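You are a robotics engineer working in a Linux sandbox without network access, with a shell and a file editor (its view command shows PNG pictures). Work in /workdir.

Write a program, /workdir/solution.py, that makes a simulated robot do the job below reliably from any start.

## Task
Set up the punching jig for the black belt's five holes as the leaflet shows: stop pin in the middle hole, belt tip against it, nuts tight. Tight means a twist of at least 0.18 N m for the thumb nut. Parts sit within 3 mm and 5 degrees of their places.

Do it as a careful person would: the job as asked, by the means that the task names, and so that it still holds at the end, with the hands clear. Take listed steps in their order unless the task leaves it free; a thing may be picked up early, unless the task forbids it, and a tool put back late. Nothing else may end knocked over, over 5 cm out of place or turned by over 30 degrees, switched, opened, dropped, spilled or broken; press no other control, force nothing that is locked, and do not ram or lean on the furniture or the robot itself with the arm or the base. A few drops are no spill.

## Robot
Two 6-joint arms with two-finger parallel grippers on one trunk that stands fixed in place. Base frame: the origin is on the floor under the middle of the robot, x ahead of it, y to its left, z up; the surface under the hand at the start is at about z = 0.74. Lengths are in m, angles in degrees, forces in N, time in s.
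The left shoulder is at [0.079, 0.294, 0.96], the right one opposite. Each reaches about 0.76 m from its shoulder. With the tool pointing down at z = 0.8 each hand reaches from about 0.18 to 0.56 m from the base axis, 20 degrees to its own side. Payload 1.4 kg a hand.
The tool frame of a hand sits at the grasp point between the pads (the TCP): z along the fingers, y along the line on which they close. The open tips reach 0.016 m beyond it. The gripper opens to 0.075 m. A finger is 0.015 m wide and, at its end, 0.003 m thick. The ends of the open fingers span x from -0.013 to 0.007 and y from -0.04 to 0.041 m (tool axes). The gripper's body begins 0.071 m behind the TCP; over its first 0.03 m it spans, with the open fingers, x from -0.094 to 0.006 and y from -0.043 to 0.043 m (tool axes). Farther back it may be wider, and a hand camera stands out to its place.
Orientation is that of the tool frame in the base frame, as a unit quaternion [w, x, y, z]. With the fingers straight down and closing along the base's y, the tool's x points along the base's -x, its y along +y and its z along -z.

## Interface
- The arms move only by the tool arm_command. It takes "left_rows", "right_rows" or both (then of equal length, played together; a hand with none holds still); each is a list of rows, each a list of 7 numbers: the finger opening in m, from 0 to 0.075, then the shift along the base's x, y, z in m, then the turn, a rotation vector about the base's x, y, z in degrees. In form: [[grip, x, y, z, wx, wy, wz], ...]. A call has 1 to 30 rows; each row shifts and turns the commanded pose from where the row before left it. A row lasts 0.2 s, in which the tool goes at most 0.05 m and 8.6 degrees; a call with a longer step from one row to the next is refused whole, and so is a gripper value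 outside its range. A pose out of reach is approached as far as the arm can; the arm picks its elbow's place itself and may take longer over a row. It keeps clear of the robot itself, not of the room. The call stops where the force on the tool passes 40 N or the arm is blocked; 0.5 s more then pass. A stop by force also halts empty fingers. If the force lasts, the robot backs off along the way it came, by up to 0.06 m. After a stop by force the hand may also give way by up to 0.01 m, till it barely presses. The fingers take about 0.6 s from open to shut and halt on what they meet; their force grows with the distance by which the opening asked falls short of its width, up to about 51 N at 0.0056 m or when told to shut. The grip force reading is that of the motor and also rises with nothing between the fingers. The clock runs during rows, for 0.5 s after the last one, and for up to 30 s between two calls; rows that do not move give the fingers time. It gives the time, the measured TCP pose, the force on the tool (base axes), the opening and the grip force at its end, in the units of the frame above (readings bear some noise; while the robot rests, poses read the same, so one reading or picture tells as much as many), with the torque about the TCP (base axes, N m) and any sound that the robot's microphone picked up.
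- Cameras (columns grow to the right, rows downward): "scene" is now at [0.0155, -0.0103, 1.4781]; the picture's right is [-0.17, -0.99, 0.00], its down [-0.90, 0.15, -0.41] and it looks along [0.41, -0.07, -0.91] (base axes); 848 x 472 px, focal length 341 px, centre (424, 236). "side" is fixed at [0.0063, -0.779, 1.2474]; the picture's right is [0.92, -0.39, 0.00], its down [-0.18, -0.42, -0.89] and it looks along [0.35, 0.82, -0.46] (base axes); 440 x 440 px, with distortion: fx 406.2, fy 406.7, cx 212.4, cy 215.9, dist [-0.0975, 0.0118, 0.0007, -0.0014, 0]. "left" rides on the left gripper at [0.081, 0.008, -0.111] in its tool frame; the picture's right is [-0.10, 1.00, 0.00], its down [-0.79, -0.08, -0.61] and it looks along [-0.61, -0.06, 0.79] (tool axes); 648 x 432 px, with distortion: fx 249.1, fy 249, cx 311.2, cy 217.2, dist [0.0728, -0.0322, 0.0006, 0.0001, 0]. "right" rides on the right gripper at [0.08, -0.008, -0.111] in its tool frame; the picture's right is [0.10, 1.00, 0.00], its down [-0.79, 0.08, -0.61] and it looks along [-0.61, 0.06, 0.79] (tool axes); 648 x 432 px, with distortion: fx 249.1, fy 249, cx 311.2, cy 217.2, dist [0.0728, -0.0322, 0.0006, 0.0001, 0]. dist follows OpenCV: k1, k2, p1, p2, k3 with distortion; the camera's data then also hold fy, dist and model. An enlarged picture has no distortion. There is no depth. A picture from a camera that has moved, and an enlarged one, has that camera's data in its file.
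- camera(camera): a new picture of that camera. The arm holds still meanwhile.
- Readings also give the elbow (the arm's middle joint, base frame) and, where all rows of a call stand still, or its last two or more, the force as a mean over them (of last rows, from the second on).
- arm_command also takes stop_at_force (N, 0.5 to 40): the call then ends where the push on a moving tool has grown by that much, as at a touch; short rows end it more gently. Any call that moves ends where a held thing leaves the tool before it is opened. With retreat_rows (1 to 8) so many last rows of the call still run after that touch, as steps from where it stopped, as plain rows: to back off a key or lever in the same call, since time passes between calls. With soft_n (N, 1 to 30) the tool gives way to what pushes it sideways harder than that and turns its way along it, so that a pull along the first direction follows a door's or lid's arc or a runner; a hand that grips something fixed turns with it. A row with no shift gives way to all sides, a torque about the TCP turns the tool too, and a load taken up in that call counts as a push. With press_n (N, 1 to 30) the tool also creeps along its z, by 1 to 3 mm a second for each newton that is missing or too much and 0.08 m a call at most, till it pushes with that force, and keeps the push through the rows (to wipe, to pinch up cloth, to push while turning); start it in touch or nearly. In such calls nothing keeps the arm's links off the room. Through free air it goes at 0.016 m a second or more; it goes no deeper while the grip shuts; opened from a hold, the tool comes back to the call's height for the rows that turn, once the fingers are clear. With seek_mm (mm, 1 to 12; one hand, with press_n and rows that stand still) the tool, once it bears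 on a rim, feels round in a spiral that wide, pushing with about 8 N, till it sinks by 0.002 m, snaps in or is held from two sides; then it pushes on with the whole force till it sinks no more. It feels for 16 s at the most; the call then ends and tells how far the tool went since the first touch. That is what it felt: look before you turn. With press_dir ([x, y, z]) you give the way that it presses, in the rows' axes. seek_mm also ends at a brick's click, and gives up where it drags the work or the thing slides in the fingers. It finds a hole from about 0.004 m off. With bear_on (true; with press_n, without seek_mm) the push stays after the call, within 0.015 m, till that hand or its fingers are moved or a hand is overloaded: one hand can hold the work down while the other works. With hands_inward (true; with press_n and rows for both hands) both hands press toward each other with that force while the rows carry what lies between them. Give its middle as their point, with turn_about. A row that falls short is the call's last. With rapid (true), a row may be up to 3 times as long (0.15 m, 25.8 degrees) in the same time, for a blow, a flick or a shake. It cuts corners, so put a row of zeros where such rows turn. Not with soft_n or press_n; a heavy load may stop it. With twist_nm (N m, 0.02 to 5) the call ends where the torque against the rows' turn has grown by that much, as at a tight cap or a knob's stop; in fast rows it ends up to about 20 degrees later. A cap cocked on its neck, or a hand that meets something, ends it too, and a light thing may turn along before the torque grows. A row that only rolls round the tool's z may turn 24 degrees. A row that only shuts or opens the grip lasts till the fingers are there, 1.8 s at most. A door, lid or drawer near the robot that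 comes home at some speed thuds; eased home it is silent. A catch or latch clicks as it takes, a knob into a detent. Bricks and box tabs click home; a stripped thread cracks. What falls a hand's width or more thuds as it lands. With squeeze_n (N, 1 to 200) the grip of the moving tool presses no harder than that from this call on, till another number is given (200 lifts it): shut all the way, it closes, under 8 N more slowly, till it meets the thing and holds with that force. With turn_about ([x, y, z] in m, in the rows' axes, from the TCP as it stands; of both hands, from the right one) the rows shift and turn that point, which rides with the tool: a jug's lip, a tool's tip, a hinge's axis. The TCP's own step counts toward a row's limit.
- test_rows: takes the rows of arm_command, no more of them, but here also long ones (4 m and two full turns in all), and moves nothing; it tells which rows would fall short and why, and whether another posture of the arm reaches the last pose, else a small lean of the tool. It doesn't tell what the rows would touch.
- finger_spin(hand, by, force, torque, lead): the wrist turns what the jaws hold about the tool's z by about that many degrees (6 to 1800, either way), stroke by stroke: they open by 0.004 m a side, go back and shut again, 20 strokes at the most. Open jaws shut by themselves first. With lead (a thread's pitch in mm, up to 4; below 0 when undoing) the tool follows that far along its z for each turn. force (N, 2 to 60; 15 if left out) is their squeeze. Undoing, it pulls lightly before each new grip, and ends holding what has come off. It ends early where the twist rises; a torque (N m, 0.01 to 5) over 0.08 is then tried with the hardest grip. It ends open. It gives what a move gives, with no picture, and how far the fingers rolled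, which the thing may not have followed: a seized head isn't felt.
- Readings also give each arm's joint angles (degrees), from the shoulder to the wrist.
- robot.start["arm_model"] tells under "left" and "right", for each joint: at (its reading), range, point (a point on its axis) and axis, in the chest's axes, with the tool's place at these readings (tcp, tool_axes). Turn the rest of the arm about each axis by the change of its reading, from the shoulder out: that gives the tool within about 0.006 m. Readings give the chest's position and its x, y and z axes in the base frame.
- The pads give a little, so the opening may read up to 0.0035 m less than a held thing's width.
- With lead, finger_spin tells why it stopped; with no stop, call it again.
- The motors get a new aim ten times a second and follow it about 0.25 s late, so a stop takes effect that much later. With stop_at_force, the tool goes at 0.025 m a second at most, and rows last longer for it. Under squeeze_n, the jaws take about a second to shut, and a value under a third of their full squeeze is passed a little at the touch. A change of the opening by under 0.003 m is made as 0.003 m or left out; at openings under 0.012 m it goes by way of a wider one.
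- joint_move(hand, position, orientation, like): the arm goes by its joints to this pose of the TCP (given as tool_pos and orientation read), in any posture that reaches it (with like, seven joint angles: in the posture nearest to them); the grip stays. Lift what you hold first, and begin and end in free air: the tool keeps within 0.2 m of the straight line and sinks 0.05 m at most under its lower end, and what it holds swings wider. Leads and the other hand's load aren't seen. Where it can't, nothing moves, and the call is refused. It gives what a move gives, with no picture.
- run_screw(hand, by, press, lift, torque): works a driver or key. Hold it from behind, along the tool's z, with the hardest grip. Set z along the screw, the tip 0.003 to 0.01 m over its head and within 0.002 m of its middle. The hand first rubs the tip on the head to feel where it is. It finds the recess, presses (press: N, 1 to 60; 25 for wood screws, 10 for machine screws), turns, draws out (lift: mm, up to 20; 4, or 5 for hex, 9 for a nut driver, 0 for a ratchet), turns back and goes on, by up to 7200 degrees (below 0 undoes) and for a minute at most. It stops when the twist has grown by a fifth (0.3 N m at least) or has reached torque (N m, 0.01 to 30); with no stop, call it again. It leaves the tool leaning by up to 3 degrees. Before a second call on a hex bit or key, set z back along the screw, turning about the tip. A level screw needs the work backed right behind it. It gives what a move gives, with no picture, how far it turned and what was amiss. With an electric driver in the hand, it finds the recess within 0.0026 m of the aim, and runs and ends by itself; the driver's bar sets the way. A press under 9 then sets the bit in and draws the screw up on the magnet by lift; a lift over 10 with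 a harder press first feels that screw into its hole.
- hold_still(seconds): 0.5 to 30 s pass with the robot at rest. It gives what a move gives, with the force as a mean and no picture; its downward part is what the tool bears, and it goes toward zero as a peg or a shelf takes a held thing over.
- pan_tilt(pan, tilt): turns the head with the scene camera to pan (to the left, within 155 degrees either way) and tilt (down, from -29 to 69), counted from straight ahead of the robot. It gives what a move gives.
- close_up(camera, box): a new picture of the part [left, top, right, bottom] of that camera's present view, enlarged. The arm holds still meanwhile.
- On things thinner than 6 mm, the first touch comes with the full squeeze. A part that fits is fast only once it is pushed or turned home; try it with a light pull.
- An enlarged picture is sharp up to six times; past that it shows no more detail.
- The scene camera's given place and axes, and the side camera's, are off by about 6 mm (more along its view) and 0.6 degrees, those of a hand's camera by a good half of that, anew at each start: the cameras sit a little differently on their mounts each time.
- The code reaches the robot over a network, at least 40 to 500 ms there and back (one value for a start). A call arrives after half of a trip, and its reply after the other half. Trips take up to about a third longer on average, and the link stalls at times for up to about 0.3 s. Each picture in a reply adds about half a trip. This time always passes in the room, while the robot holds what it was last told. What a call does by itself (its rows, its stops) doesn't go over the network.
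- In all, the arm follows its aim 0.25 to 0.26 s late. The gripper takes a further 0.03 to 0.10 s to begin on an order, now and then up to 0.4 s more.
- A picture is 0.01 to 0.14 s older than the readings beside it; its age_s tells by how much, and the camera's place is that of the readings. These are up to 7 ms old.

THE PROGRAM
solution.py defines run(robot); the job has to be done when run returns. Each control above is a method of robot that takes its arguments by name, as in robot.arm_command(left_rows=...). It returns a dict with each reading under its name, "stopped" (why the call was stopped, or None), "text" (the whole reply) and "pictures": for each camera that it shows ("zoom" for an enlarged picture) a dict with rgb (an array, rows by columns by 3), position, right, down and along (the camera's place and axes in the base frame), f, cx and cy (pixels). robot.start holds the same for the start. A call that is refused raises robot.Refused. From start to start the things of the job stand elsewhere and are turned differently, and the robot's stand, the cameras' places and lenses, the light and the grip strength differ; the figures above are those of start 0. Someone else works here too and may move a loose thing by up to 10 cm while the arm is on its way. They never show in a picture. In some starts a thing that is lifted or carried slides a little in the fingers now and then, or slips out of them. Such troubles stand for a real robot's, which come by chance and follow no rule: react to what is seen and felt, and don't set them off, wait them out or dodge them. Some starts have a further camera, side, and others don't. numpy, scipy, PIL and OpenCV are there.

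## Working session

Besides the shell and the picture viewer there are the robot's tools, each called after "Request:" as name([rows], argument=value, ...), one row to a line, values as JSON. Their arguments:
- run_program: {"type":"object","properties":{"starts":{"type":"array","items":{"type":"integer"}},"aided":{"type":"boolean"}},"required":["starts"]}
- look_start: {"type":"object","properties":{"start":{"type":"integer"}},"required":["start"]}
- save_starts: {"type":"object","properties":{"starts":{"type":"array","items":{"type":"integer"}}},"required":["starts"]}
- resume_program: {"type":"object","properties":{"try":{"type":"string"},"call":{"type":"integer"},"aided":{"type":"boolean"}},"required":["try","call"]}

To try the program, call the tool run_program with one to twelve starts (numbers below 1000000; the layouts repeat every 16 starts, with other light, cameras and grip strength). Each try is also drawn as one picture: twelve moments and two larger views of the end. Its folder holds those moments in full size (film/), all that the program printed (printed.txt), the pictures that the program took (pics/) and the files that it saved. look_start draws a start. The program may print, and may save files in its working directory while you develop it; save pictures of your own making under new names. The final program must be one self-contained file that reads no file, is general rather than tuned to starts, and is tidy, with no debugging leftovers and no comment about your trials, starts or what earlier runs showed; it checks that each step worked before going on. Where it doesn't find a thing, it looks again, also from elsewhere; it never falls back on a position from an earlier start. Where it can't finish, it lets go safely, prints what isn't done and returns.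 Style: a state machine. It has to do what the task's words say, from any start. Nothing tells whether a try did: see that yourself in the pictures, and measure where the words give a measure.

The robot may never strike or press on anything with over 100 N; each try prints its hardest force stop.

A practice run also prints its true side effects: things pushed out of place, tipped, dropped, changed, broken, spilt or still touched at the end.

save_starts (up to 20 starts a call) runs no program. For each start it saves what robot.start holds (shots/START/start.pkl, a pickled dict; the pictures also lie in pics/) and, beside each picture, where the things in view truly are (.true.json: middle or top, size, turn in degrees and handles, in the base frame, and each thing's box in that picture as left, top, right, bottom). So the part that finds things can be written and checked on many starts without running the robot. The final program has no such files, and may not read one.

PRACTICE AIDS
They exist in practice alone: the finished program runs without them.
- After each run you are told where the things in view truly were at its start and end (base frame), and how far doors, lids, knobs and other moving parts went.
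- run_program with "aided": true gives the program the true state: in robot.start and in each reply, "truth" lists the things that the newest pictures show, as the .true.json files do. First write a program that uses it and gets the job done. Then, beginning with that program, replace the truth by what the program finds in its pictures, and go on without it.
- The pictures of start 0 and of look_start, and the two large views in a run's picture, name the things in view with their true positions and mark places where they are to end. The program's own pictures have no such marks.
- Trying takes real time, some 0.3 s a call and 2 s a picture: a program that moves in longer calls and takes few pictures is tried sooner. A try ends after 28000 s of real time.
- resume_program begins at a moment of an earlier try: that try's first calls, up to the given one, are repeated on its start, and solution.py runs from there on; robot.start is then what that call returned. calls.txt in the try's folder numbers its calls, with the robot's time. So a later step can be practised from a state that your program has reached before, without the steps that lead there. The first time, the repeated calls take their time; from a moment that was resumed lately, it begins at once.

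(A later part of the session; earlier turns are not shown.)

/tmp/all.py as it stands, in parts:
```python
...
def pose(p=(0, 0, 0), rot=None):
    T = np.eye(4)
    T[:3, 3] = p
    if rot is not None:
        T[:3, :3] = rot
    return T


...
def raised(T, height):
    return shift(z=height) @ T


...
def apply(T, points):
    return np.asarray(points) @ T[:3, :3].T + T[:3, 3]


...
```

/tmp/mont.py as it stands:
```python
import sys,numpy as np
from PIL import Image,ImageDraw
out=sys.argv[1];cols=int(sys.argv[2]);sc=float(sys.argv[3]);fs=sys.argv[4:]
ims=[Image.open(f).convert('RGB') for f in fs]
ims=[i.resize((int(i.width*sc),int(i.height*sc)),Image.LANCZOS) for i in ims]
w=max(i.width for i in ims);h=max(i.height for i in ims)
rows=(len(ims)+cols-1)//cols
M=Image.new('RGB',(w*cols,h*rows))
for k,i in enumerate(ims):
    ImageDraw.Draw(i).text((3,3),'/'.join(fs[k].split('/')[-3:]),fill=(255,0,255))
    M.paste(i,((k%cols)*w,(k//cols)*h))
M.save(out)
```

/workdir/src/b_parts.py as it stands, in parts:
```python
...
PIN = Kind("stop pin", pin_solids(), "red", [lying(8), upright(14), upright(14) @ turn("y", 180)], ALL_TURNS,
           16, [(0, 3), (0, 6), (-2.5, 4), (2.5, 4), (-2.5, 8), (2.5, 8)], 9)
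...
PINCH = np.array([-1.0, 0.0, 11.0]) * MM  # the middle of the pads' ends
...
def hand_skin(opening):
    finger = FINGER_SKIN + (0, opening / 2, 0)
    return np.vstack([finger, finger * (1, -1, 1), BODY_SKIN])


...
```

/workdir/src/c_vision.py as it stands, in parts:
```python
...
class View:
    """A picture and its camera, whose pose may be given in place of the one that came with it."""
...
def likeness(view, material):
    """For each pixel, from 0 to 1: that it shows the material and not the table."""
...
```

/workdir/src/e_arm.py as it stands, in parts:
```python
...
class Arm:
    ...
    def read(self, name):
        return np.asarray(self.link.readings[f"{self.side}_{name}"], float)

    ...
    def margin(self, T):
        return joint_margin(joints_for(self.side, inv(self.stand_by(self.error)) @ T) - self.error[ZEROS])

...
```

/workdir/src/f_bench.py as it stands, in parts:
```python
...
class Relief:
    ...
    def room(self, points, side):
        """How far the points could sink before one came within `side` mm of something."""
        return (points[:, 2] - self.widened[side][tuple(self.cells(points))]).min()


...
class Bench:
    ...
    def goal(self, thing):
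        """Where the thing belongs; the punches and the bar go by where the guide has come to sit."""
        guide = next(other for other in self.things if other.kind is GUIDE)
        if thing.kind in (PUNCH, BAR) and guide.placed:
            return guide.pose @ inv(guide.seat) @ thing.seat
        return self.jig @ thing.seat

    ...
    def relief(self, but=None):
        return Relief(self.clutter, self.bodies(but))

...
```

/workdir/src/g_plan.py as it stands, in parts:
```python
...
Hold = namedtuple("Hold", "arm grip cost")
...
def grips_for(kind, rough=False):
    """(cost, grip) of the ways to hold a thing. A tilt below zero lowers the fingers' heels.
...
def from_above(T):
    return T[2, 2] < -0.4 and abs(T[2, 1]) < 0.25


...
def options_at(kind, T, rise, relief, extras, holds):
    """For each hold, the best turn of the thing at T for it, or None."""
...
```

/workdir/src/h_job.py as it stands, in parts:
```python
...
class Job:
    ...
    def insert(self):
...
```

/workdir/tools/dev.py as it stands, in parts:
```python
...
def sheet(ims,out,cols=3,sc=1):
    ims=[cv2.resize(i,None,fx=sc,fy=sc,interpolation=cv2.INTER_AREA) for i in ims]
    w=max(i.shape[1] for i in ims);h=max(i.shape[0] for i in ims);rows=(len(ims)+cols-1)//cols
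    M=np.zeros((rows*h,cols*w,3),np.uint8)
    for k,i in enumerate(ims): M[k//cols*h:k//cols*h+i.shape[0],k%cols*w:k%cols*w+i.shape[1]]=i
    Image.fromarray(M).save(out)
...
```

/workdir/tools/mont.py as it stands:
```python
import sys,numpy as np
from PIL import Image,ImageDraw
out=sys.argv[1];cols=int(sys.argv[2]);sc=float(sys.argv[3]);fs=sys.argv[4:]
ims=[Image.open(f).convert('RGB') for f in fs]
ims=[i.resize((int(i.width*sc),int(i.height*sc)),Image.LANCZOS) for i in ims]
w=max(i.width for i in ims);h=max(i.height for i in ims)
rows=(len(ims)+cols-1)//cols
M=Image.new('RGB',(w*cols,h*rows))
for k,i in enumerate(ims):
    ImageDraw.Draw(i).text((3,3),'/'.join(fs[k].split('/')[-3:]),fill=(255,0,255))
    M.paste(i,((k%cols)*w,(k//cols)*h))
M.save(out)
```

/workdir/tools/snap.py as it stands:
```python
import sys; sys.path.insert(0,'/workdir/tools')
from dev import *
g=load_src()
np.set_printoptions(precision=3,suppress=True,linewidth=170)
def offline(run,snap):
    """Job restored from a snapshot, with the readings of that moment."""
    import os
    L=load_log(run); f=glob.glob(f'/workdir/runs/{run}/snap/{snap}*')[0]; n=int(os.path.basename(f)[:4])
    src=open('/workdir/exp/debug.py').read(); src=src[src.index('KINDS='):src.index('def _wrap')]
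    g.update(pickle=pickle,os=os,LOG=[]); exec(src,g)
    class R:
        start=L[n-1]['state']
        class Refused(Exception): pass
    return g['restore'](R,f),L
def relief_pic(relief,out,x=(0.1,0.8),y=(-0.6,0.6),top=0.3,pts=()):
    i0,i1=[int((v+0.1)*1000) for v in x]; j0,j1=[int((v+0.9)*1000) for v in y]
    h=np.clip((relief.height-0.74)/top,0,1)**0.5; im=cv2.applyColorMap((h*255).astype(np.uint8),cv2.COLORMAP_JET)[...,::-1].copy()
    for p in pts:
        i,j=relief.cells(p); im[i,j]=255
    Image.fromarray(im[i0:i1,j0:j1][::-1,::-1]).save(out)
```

```bash
cd /workdir && python tools/mont.py /tmp/m.png 4 0.75 runs/018_start6/fits/{094,098}* runs/018_start1/fits/{140,145,235}* runs/018_start13/fits/{071,234}* runs/018_start3/fits/{033,035}* runs/018_start4/fits/206* runs/018_start15/fits/105* runs/018_start7/fits/087*; grep -E "plan (left|right)|TROUBLE" runs/018_start7/debug.txt | cut -c1-150 | head -10
```

```text
64    plan left tilt -0 pinch [-8.   0.   2.5] open 0.039 final True [-8. 51. 82. 46. -0. 30.] [-43.  53.  78.  50.  -0. -47.]
114    plan right tilt -90 pinch [0. 0. 3.] open 0.03 final False [ 29.  36. 111.  33.   0.  65.] [  2.  20. 140.  20.  -0. -92.]
155    plan right tilt 90 pinch [0. 0. 3.] open 0.03 final False [ 21.  23. 135.  22.   0.  69.] [ 21.  22. 136.  22.   0.  69.]
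196    plan right tilt 90 pinch [0. 0. 3.] open 0.03 final False [ 21.  23. 136.  22.  -0.  69.] [ 21.  22. 136.  22.   0.  69.]
237    plan right tilt 90 pinch [-2.5  0.   4. ] open 0.03 final False [ 21.  23. 135.  22.  -0.  68.] [ 21.  22. 135.  23.   0.  69.]
282    plan right tilt 90 pinch [0. 0. 3.] open 0.03 final False [ 21.  23. 136.  22.  -0.  69.] [ 21.  22. 136.  22.   0.  69.]
324    plan right tilt 90 pinch [0. 0. 3.] open 0.03 final False [ 21.  23. 136.  21.  -0.  69.] [ 21.  22. 136.  22.   0.  69.]
369    plan right tilt 90 pinch [0. 0. 3.] open 0.03 final False [ 21.  23. 135.  22.  -0.  69.] [ 21.  22. 136.  22.   0.  69.]
411    plan left tilt -45 pinch [2.5 0.  4. ] open 0.03 final True [-61.  60.  74.   5. -20. -21.] [ -3.  61.  82.  62. -39.  54.]
468    plan right tilt -0 pinch [97.5  0.  10. ] open 0.039 final True [ 53.  24. 122.  34.  -0.  32.] [37. 41. 88. 51. -0. 53.]
```

View /tmp/m.png

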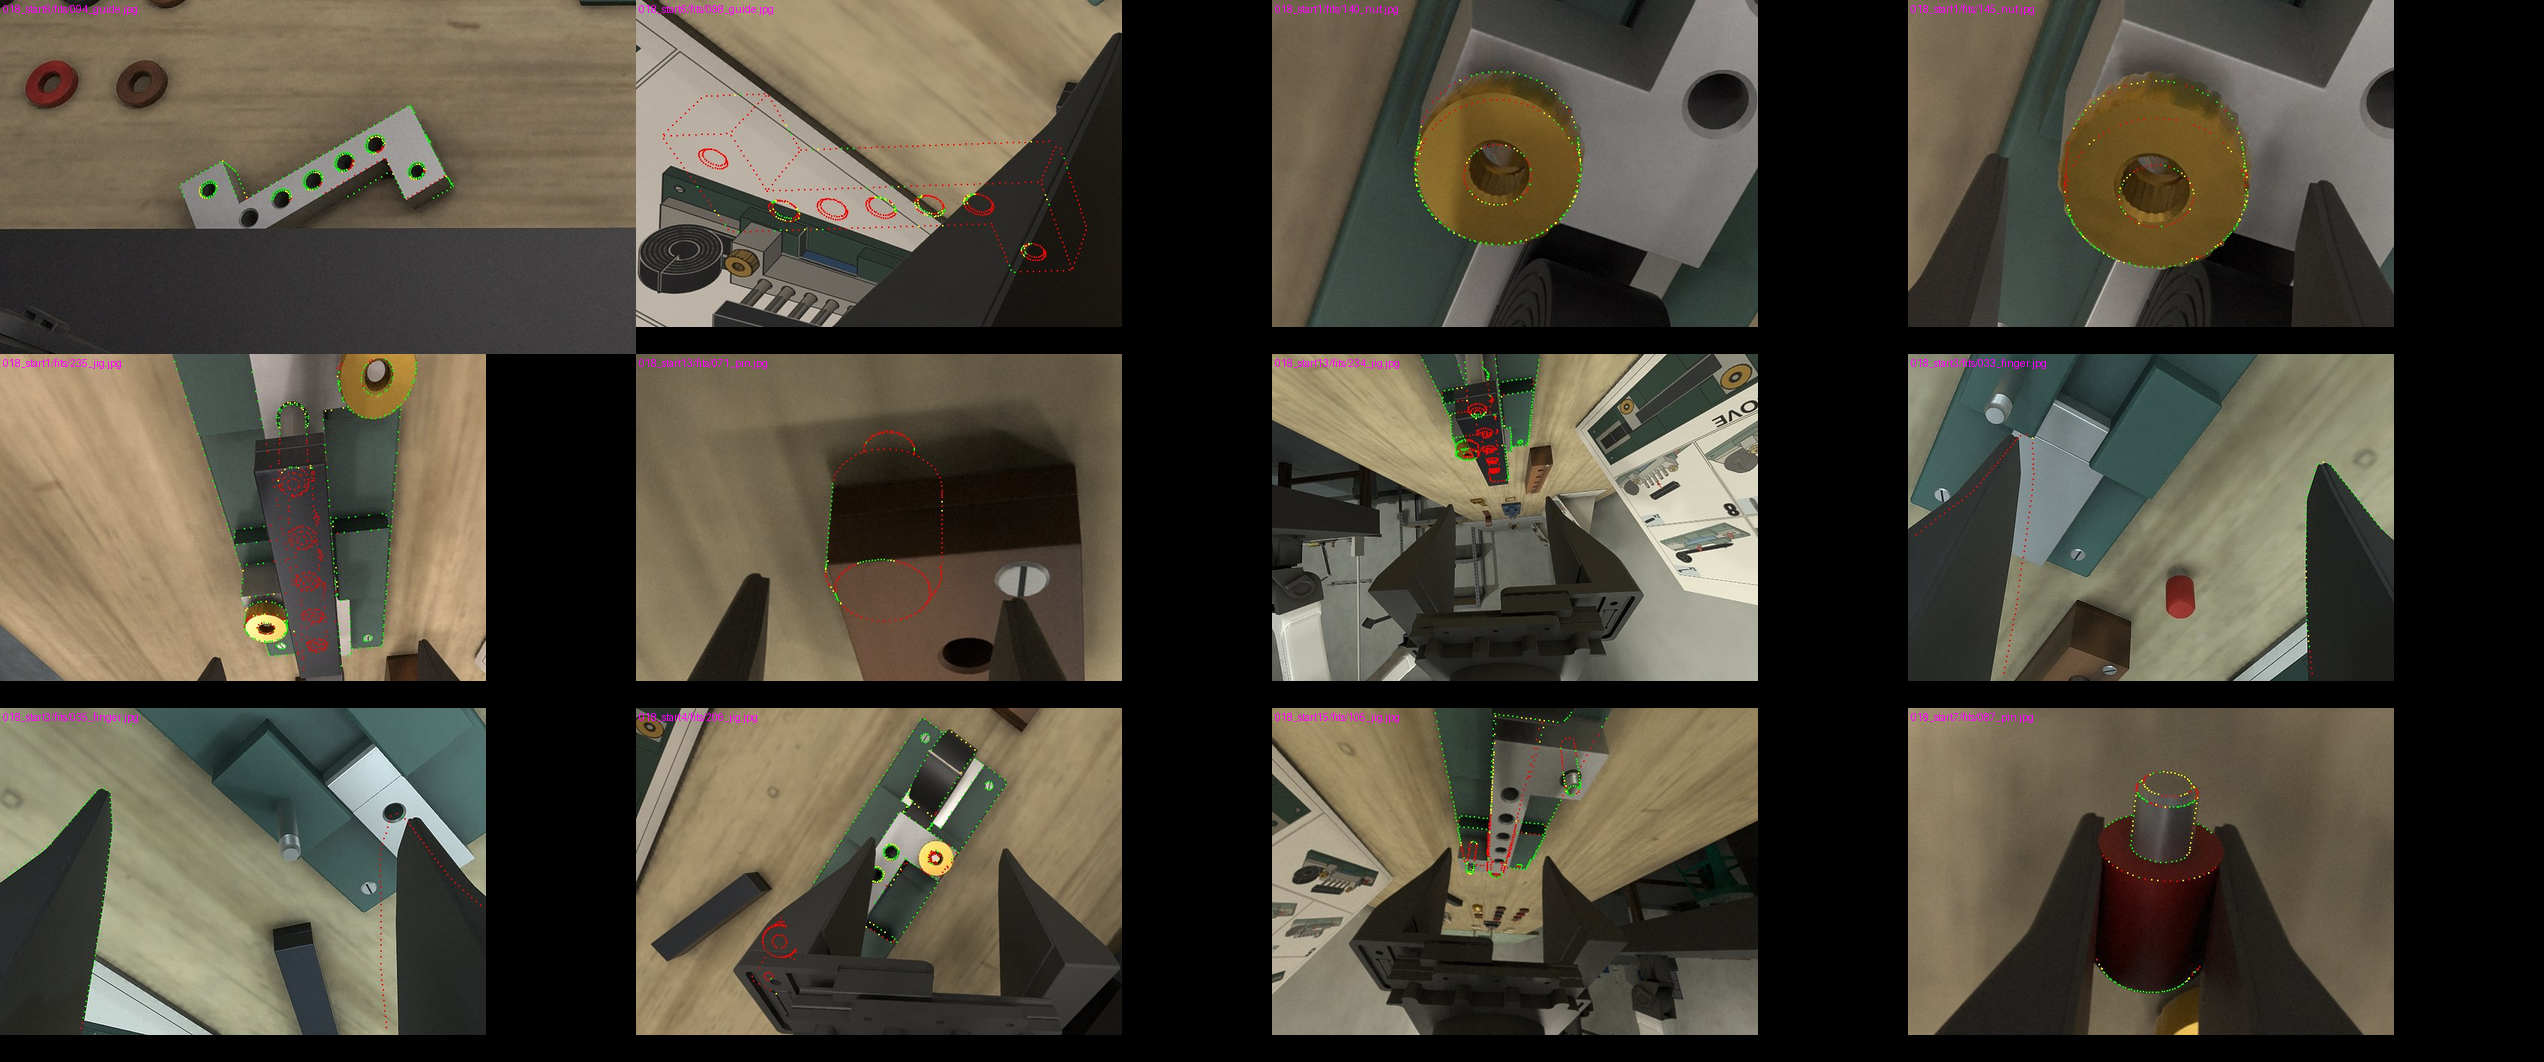

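```bash
cd /workdir && grep -E "finger|cal " runs/018_start3/debug.txt | cut -c1-200 | head -12; f=runs/018_start1/debug.txt; awk '$1>=540 && $1<=562' $f | cut -c1-130; f=runs/018_start10/debug.txt; awk '$1>=524 && $1<=535 || $1>=552 && $1<=566' $f | cut -c1-130
```

```text
29   fit 25 H finger q0.60 136 [-2.39 -3.33  0.15 -0.    0.02 -0.06]
32   fit 27 H finger q0.70 130 [-0.01 -0.01 -0.06 -0.03 -0.   -0.02]
36   fit 29 H finger q0.66 131 [ 0.01 -0.01 -0.05  0.01 -0.02  0.  ]
40   fit 31 H finger q0.84 131 [ 0.01  0.01 -0.01 -0.    0.   -0.01]
47   fit 33 H finger q0.17 135 [ 0.7   6.37  1.93  0.16 -0.11 -0.12]
51   fit 35 H finger q0.24 136 [-2.77 -2.81 -0.22 -0.16  0.05  0.06]
54   fit 37 H finger q0.68 123 [-0.2  -1.28  7.6   0.01  0.03 -0.08]
58   fit 39 H finger q0.77 130 [-0.03  0.    0.   -0.    0.01 -0.03]
59    cal left [ 0.11 -0.45  0.28  1.49  0.02 -5.34  0.    1.09  1.08  2.67  6.06  0.    2.36  3.1   1.18  0.03  0.05 -0.06  3.46 -4.21  0.38  0.01 -0.02  0.06 -0.   -0.    0.    0.
59    cal right [ 0.26 -0.55  0.14 -0.03 -1.54 -3.85  0.    1.11  0.97  3.04  3.45  0.   -2.6   1.26 10.94 -0.12  0.07 -0.11 -1.45 -2.99  1.14 -0.02 -0.01  0.1  -1.41  0.48  0.1  -0.09
542   fit 134 H nut q0.71 157 [-0.06  0.1   0.48 -0.05  0.09  0.  ]
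542    grip 0.0243 58.2 None Tz 0.01
542 == carry thumb nut t=874
544   settle 0 calls, left [-1.52 -0.18 -0.53  0.03  0.06  0.06]
544 == align thumb nut t=880
546   fit 135 H jig q0.74 1381 [-0.86  1.34 -0.08  0.01 -0.09 -0.1 ]
546   fit 136 H nut q0.88 247 [ 0.06 -0.15 -0.07 -0.63 -0.18 -0.  ]
548   settle 2 calls, left [ 0.05  0.48  0.38 -0.16 -0.21  0.22]
550   fit 137 H jig q0.71 1358 [ 0.74 -0.85 -0.05  0.02  0.06 -0.22]
550   fit 138 H nut q0.86 246 [-0.01  0.07  0.04  0.12 -0.03 -0.  ]
550 == insert thumb nut t=883
551     step [ 0.24 -0.1  -2.71] short [ 0.74 -0.73 -0.82] F [-1.3 -1.1 -0.5] T [0.02 0.   0.01]
552     step [ 0.44 -0.35 -1.5 ] short [ 0.13  0.14 -0.1 ] F [ 0.2 -0.5 -0.1] T [-0.01  0.02 -0.01]
553     step [ 0.32 -0.16 -1.5 ] short [ 0.61  0.24 -0.3 ] F [0.5 0.8 0.6] T [ 0.    0.03 -0.03]
554     step [ 0.   0.  -1.5] short [-0.1  -0.32 -0.29] F [-2.6 -0.4  2. ] T [-0.01 -0.03 -0.02]
555     step [ 0.   0.  -1.5] short [ 0.1  -0.11 -1.2 ] F [-2.  -0.5  3.6] T [-0.02 -0.02  0.  ]
556     step [ 0.   0.  -1.5] short [-0.2   0.19 -1.3 ] F [-1.5 -0.8  6. ] T [-0.08 -0.06  0.01]
557     step [0.   0.   3.01] short [-0.29  0.29  2.62] F [-0.7 -1.   4. ] T [-0.09 -0.03  0.  ]
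557   lower -> 0.0 off [-0.6  -0.07  0.41]
557 == release thumb nut t=892
560 == check thumb nut t=896
561   fit 139 H jig q0.74 1041 [-0.11  0.33  0.02  0.06 -0.01  0.  ]
562   fit 140 H nut q0.54 280 [-2.96  0.82 -0.4  -0.59 -1.43 -0.  ]
562    TROUBLE the thumb nut does not sit right
562 == recover thumb nut t=896
525   settle 1 calls, left [ 0.9  -1.4   0.6   0.22 -0.17 -0.17]
526   fit 202 H nut q0.55 235 [-0.74  0.05 -0.04  0.01 -0.04  0.  ]
529   settle 3 calls, left [-0.07  0.26  0.33 -0.24  0.21  0.3 ]
530   fit 203 H nut q0.48 275 [ 0.61 -0.57  0.01 -0.02  0.04  0.  ]
530   settle 0 calls, left [ 0.53 -0.31  0.34 -0.24  0.21  0.3 ]
530 == grasp thumb nut t=782
531     step [ 0.21 -0.13 -5.  ] short [-0.07 -0.6   0.61] F [-0.3 -0.7  1.3] T [ 0.    0.05 -0.01]
532     step [ 0.1  -0.31 -5.  ] short [-0.05  0.1  -0.21] F [-0.1  0.4  0.8] T [ 0.03  0.03 -0.01]
533     step [ 0.04 -0.15 -5.  ] short [-0.53  0.45 -1.46] F [-1.9 -0.9  4.6] T [-0.02  0.03 -0.01]
534     step [-0.19  0.09 -2.05] short [-0.94 -0.82 -2.41] F [-4.  -0.8  8.8] T [-0.06  0.11 -0.04]
535     step [0.   0.   2.47] short [-0.11  0.73  1.98] F [-1.1  0.   3.4] T [ 0.02  0.04 -0.02]
535   lower -> 3.4 off [ 1.33 -0.04  3.9 ]
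535    TROUBLE the fingers can't get down to the thumb nut
535 == recover thumb nut t=787
555   settle 4 calls, left [-0.72  0.63  0.41 -0.09 -0.1   0.05]
556   fit 208 H nut q0.47 277 [ 0.36  0.1  -0.53  0.02 -0.    0.  ]
558   settle 2 calls, left [-0.22  0.08 -0.52  0.13  0.15 -0.25]
558 == grasp thumb nut t=814
559     step [-0.09  0.03 -5.  ] short [-0.06  0.64  0.38] F [-0.4  1.1  1.3] T [-0.01  0.01  0.03]
560     step [-0.08  0.28 -5.  ] short [ 0.2   0.06 -0.62] F [-0.8 -0.3  0.3] T [-0.03  0.02 -0.01]
561     step [ 0.03  0.19 -5.  ] short [ 0.07  0.48 -0.23] F [0.3 0.5 0.8] T [ 0.   -0.02 -0.03]
562     step [ 0.05  0.31 -2.31] short [-0.77  0.1  -0.23] F [ 0.2 -0.1  0.5] T [-0.01  0.05  0.02]
563     step [-0.28  0.23 -1.5 ] short [-0.27 -0.51 -0.14] F [-0.9 -1.3  0.3] T [-0.03  0.01 -0.01]
563   lower -> -0.1 off [ 0.69  0.17 -0.13]
566   fit 209 H nut q0.44 213 [-0.07  0.13 -0.25 -0.11  0.35  0.  ]
566    grip 0.0241 59.1 None Tz 0.0
566 == carry thumb nut t=821
```

```bash
cd /workdir && cat > /tmp/b.py <<'EOF'
import sys,time; sys.path.insert(0,'/workdir/tools')
from snap import *
for sn in [x[:9] for x in sorted(os.listdir('runs/018_start7/snap')) if 'plan' in x][2:9:3]:
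    j,L=offline('018_start7',sn); globals().update(g); b=j.bench
    t=b.things[1]; rel=b.relief(t); print(sn,t.pose[:3,3],t.pose[:3,2],t.pose[:3,1])
    H=[Hold(a,gr,c) for a in j.arms for c,gr in grips_for(PIN)]
    e=options_at(PIN,b.goal(t),.024,rel,(.005,),H)
    for h,x in zip(H,e):
        if x:
          for tu in PIN.turns:
            T=t.pose@tu@h.grip
            if from_above(T) and h.arm.margin(T)>0 and rel.room(apply(T,hand_skin(.023)),1)>-.002: print('  ',h.arm.side,'%.0f'%np.degrees(np.arctan2(-h.grip[2,0],-h.grip[2,2])),apply(h.grip,PINCH)*1e3,'m %.1f'%min(h.arm.margin(T),h.arm.margin(raised(T,.04))),'room %.1f'%(1e3*rel.room(apply(T,hand_skin(.023)),1)),'end %.2f'%x.worth)
EOF
python /tmp/b.py | head -40
```

```text
0153_plan [ 0.312 -0.25   0.747] [0.001 1.    0.001] [ 1.    -0.001 -0.004]
   left -45 [0. 0. 6.] m 49.7 room -1.5 end 1.25
   left -45 [2.5 0.  4. ] m 49.6 room 1.0 end 1.25
   left -45 [2.5 0.  8. ] m 49.8 room 1.0 end 1.25
0280_plan [ 0.31  -0.251  0.747] [ 0.     1.    -0.008] [-1.     0.     0.001]
   left -45 [0. 0. 6.] m 49.5 room -2.0 end 1.25
   left -45 [2.5 0.  4. ] m 49.4 room 0.5 end 1.25
   left -45 [2.5 0.  8. ] m 49.6 room 0.5 end 1.25
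0409_plan [ 0.31  -0.25   0.748] [-0.003  1.    -0.   ] [-1.    -0.003  0.004]
   left -45 [0. 0. 6.] m 49.5 room -0.8 end 1.25
   left -45 [2.5 0.  4. ] m 49.4 room 1.7 end 1.25
   left -45 [2.5 0.  8. ] m 49.6 room 1.7 end 1.25
```

```bash
cd /workdir && python - <<'EOF'
import re,glob,numpy as np
np.set_printoptions(precision=2,suppress=True,linewidth=170)
E={}
for f in sorted(glob.glob('runs/01[678]_start*/debug.txt')):
    for m in re.finditer(r'cal (\w+) \[([^\]]*)\]',open(f).read()): E[(f.split('_')[1],m[1])]=np.array(m[2].split(),float)
E=np.array(list(E.values())); print(len(E)); print(E.mean(0)[:24].reshape(4,6)); print(E.std(0)[:24].reshape(4,6)); print(np.abs(E).max(0)[:24].reshape(4,6))
EOF
cat > /tmp/b.py <<'EOF'
import sys,time; sys.path.insert(0,'/workdir/tools')
from snap import *
j,L=offline('018_start6','0245_plan'); globals().update(g); b=j.bench
ims=[]
for n in range(246,301):
    l=L[n-1]
    if l['name']=='close_up':
        v=View(l['out']['pictures']['zoom']); like=likeness(v,'steel')
        if len(ims)<10: ims+=[v.rgb,np.dstack([(like*255).astype(np.uint8)]*3)]
sheet(ims,'/tmp/m.png',4,0.6)
EOF
python /tmp/b.py
```

```text
20
[[ 0.16 -0.4   0.15 -0.07  0.22 -1.07]
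 [ 0.    0.77  0.71  3.19  8.    0.  ]
 [-0.18 -0.42  0.14 -0.02  0.02 -0.04]
 [-0.1  -2.89  0.15  0.   -0.02  0.07]]
[[0.45 0.3  0.47 1.89 1.41 2.73]
 [0.   0.46 0.89 1.32 2.35 0.  ]
 [2.16 2.39 3.62 0.1  0.11 0.18]
 [7.45 4.67 1.41 0.02 0.01 0.13]]
[[ 0.99  0.88  1.04  4.08  2.54  6.02]
 [ 0.    1.7   3.13  6.38 12.83  0.  ]
 [ 4.02  5.35 10.94  0.16  0.19  0.34]
 [16.88 10.25  3.35  0.05  0.05  0.25]]
```

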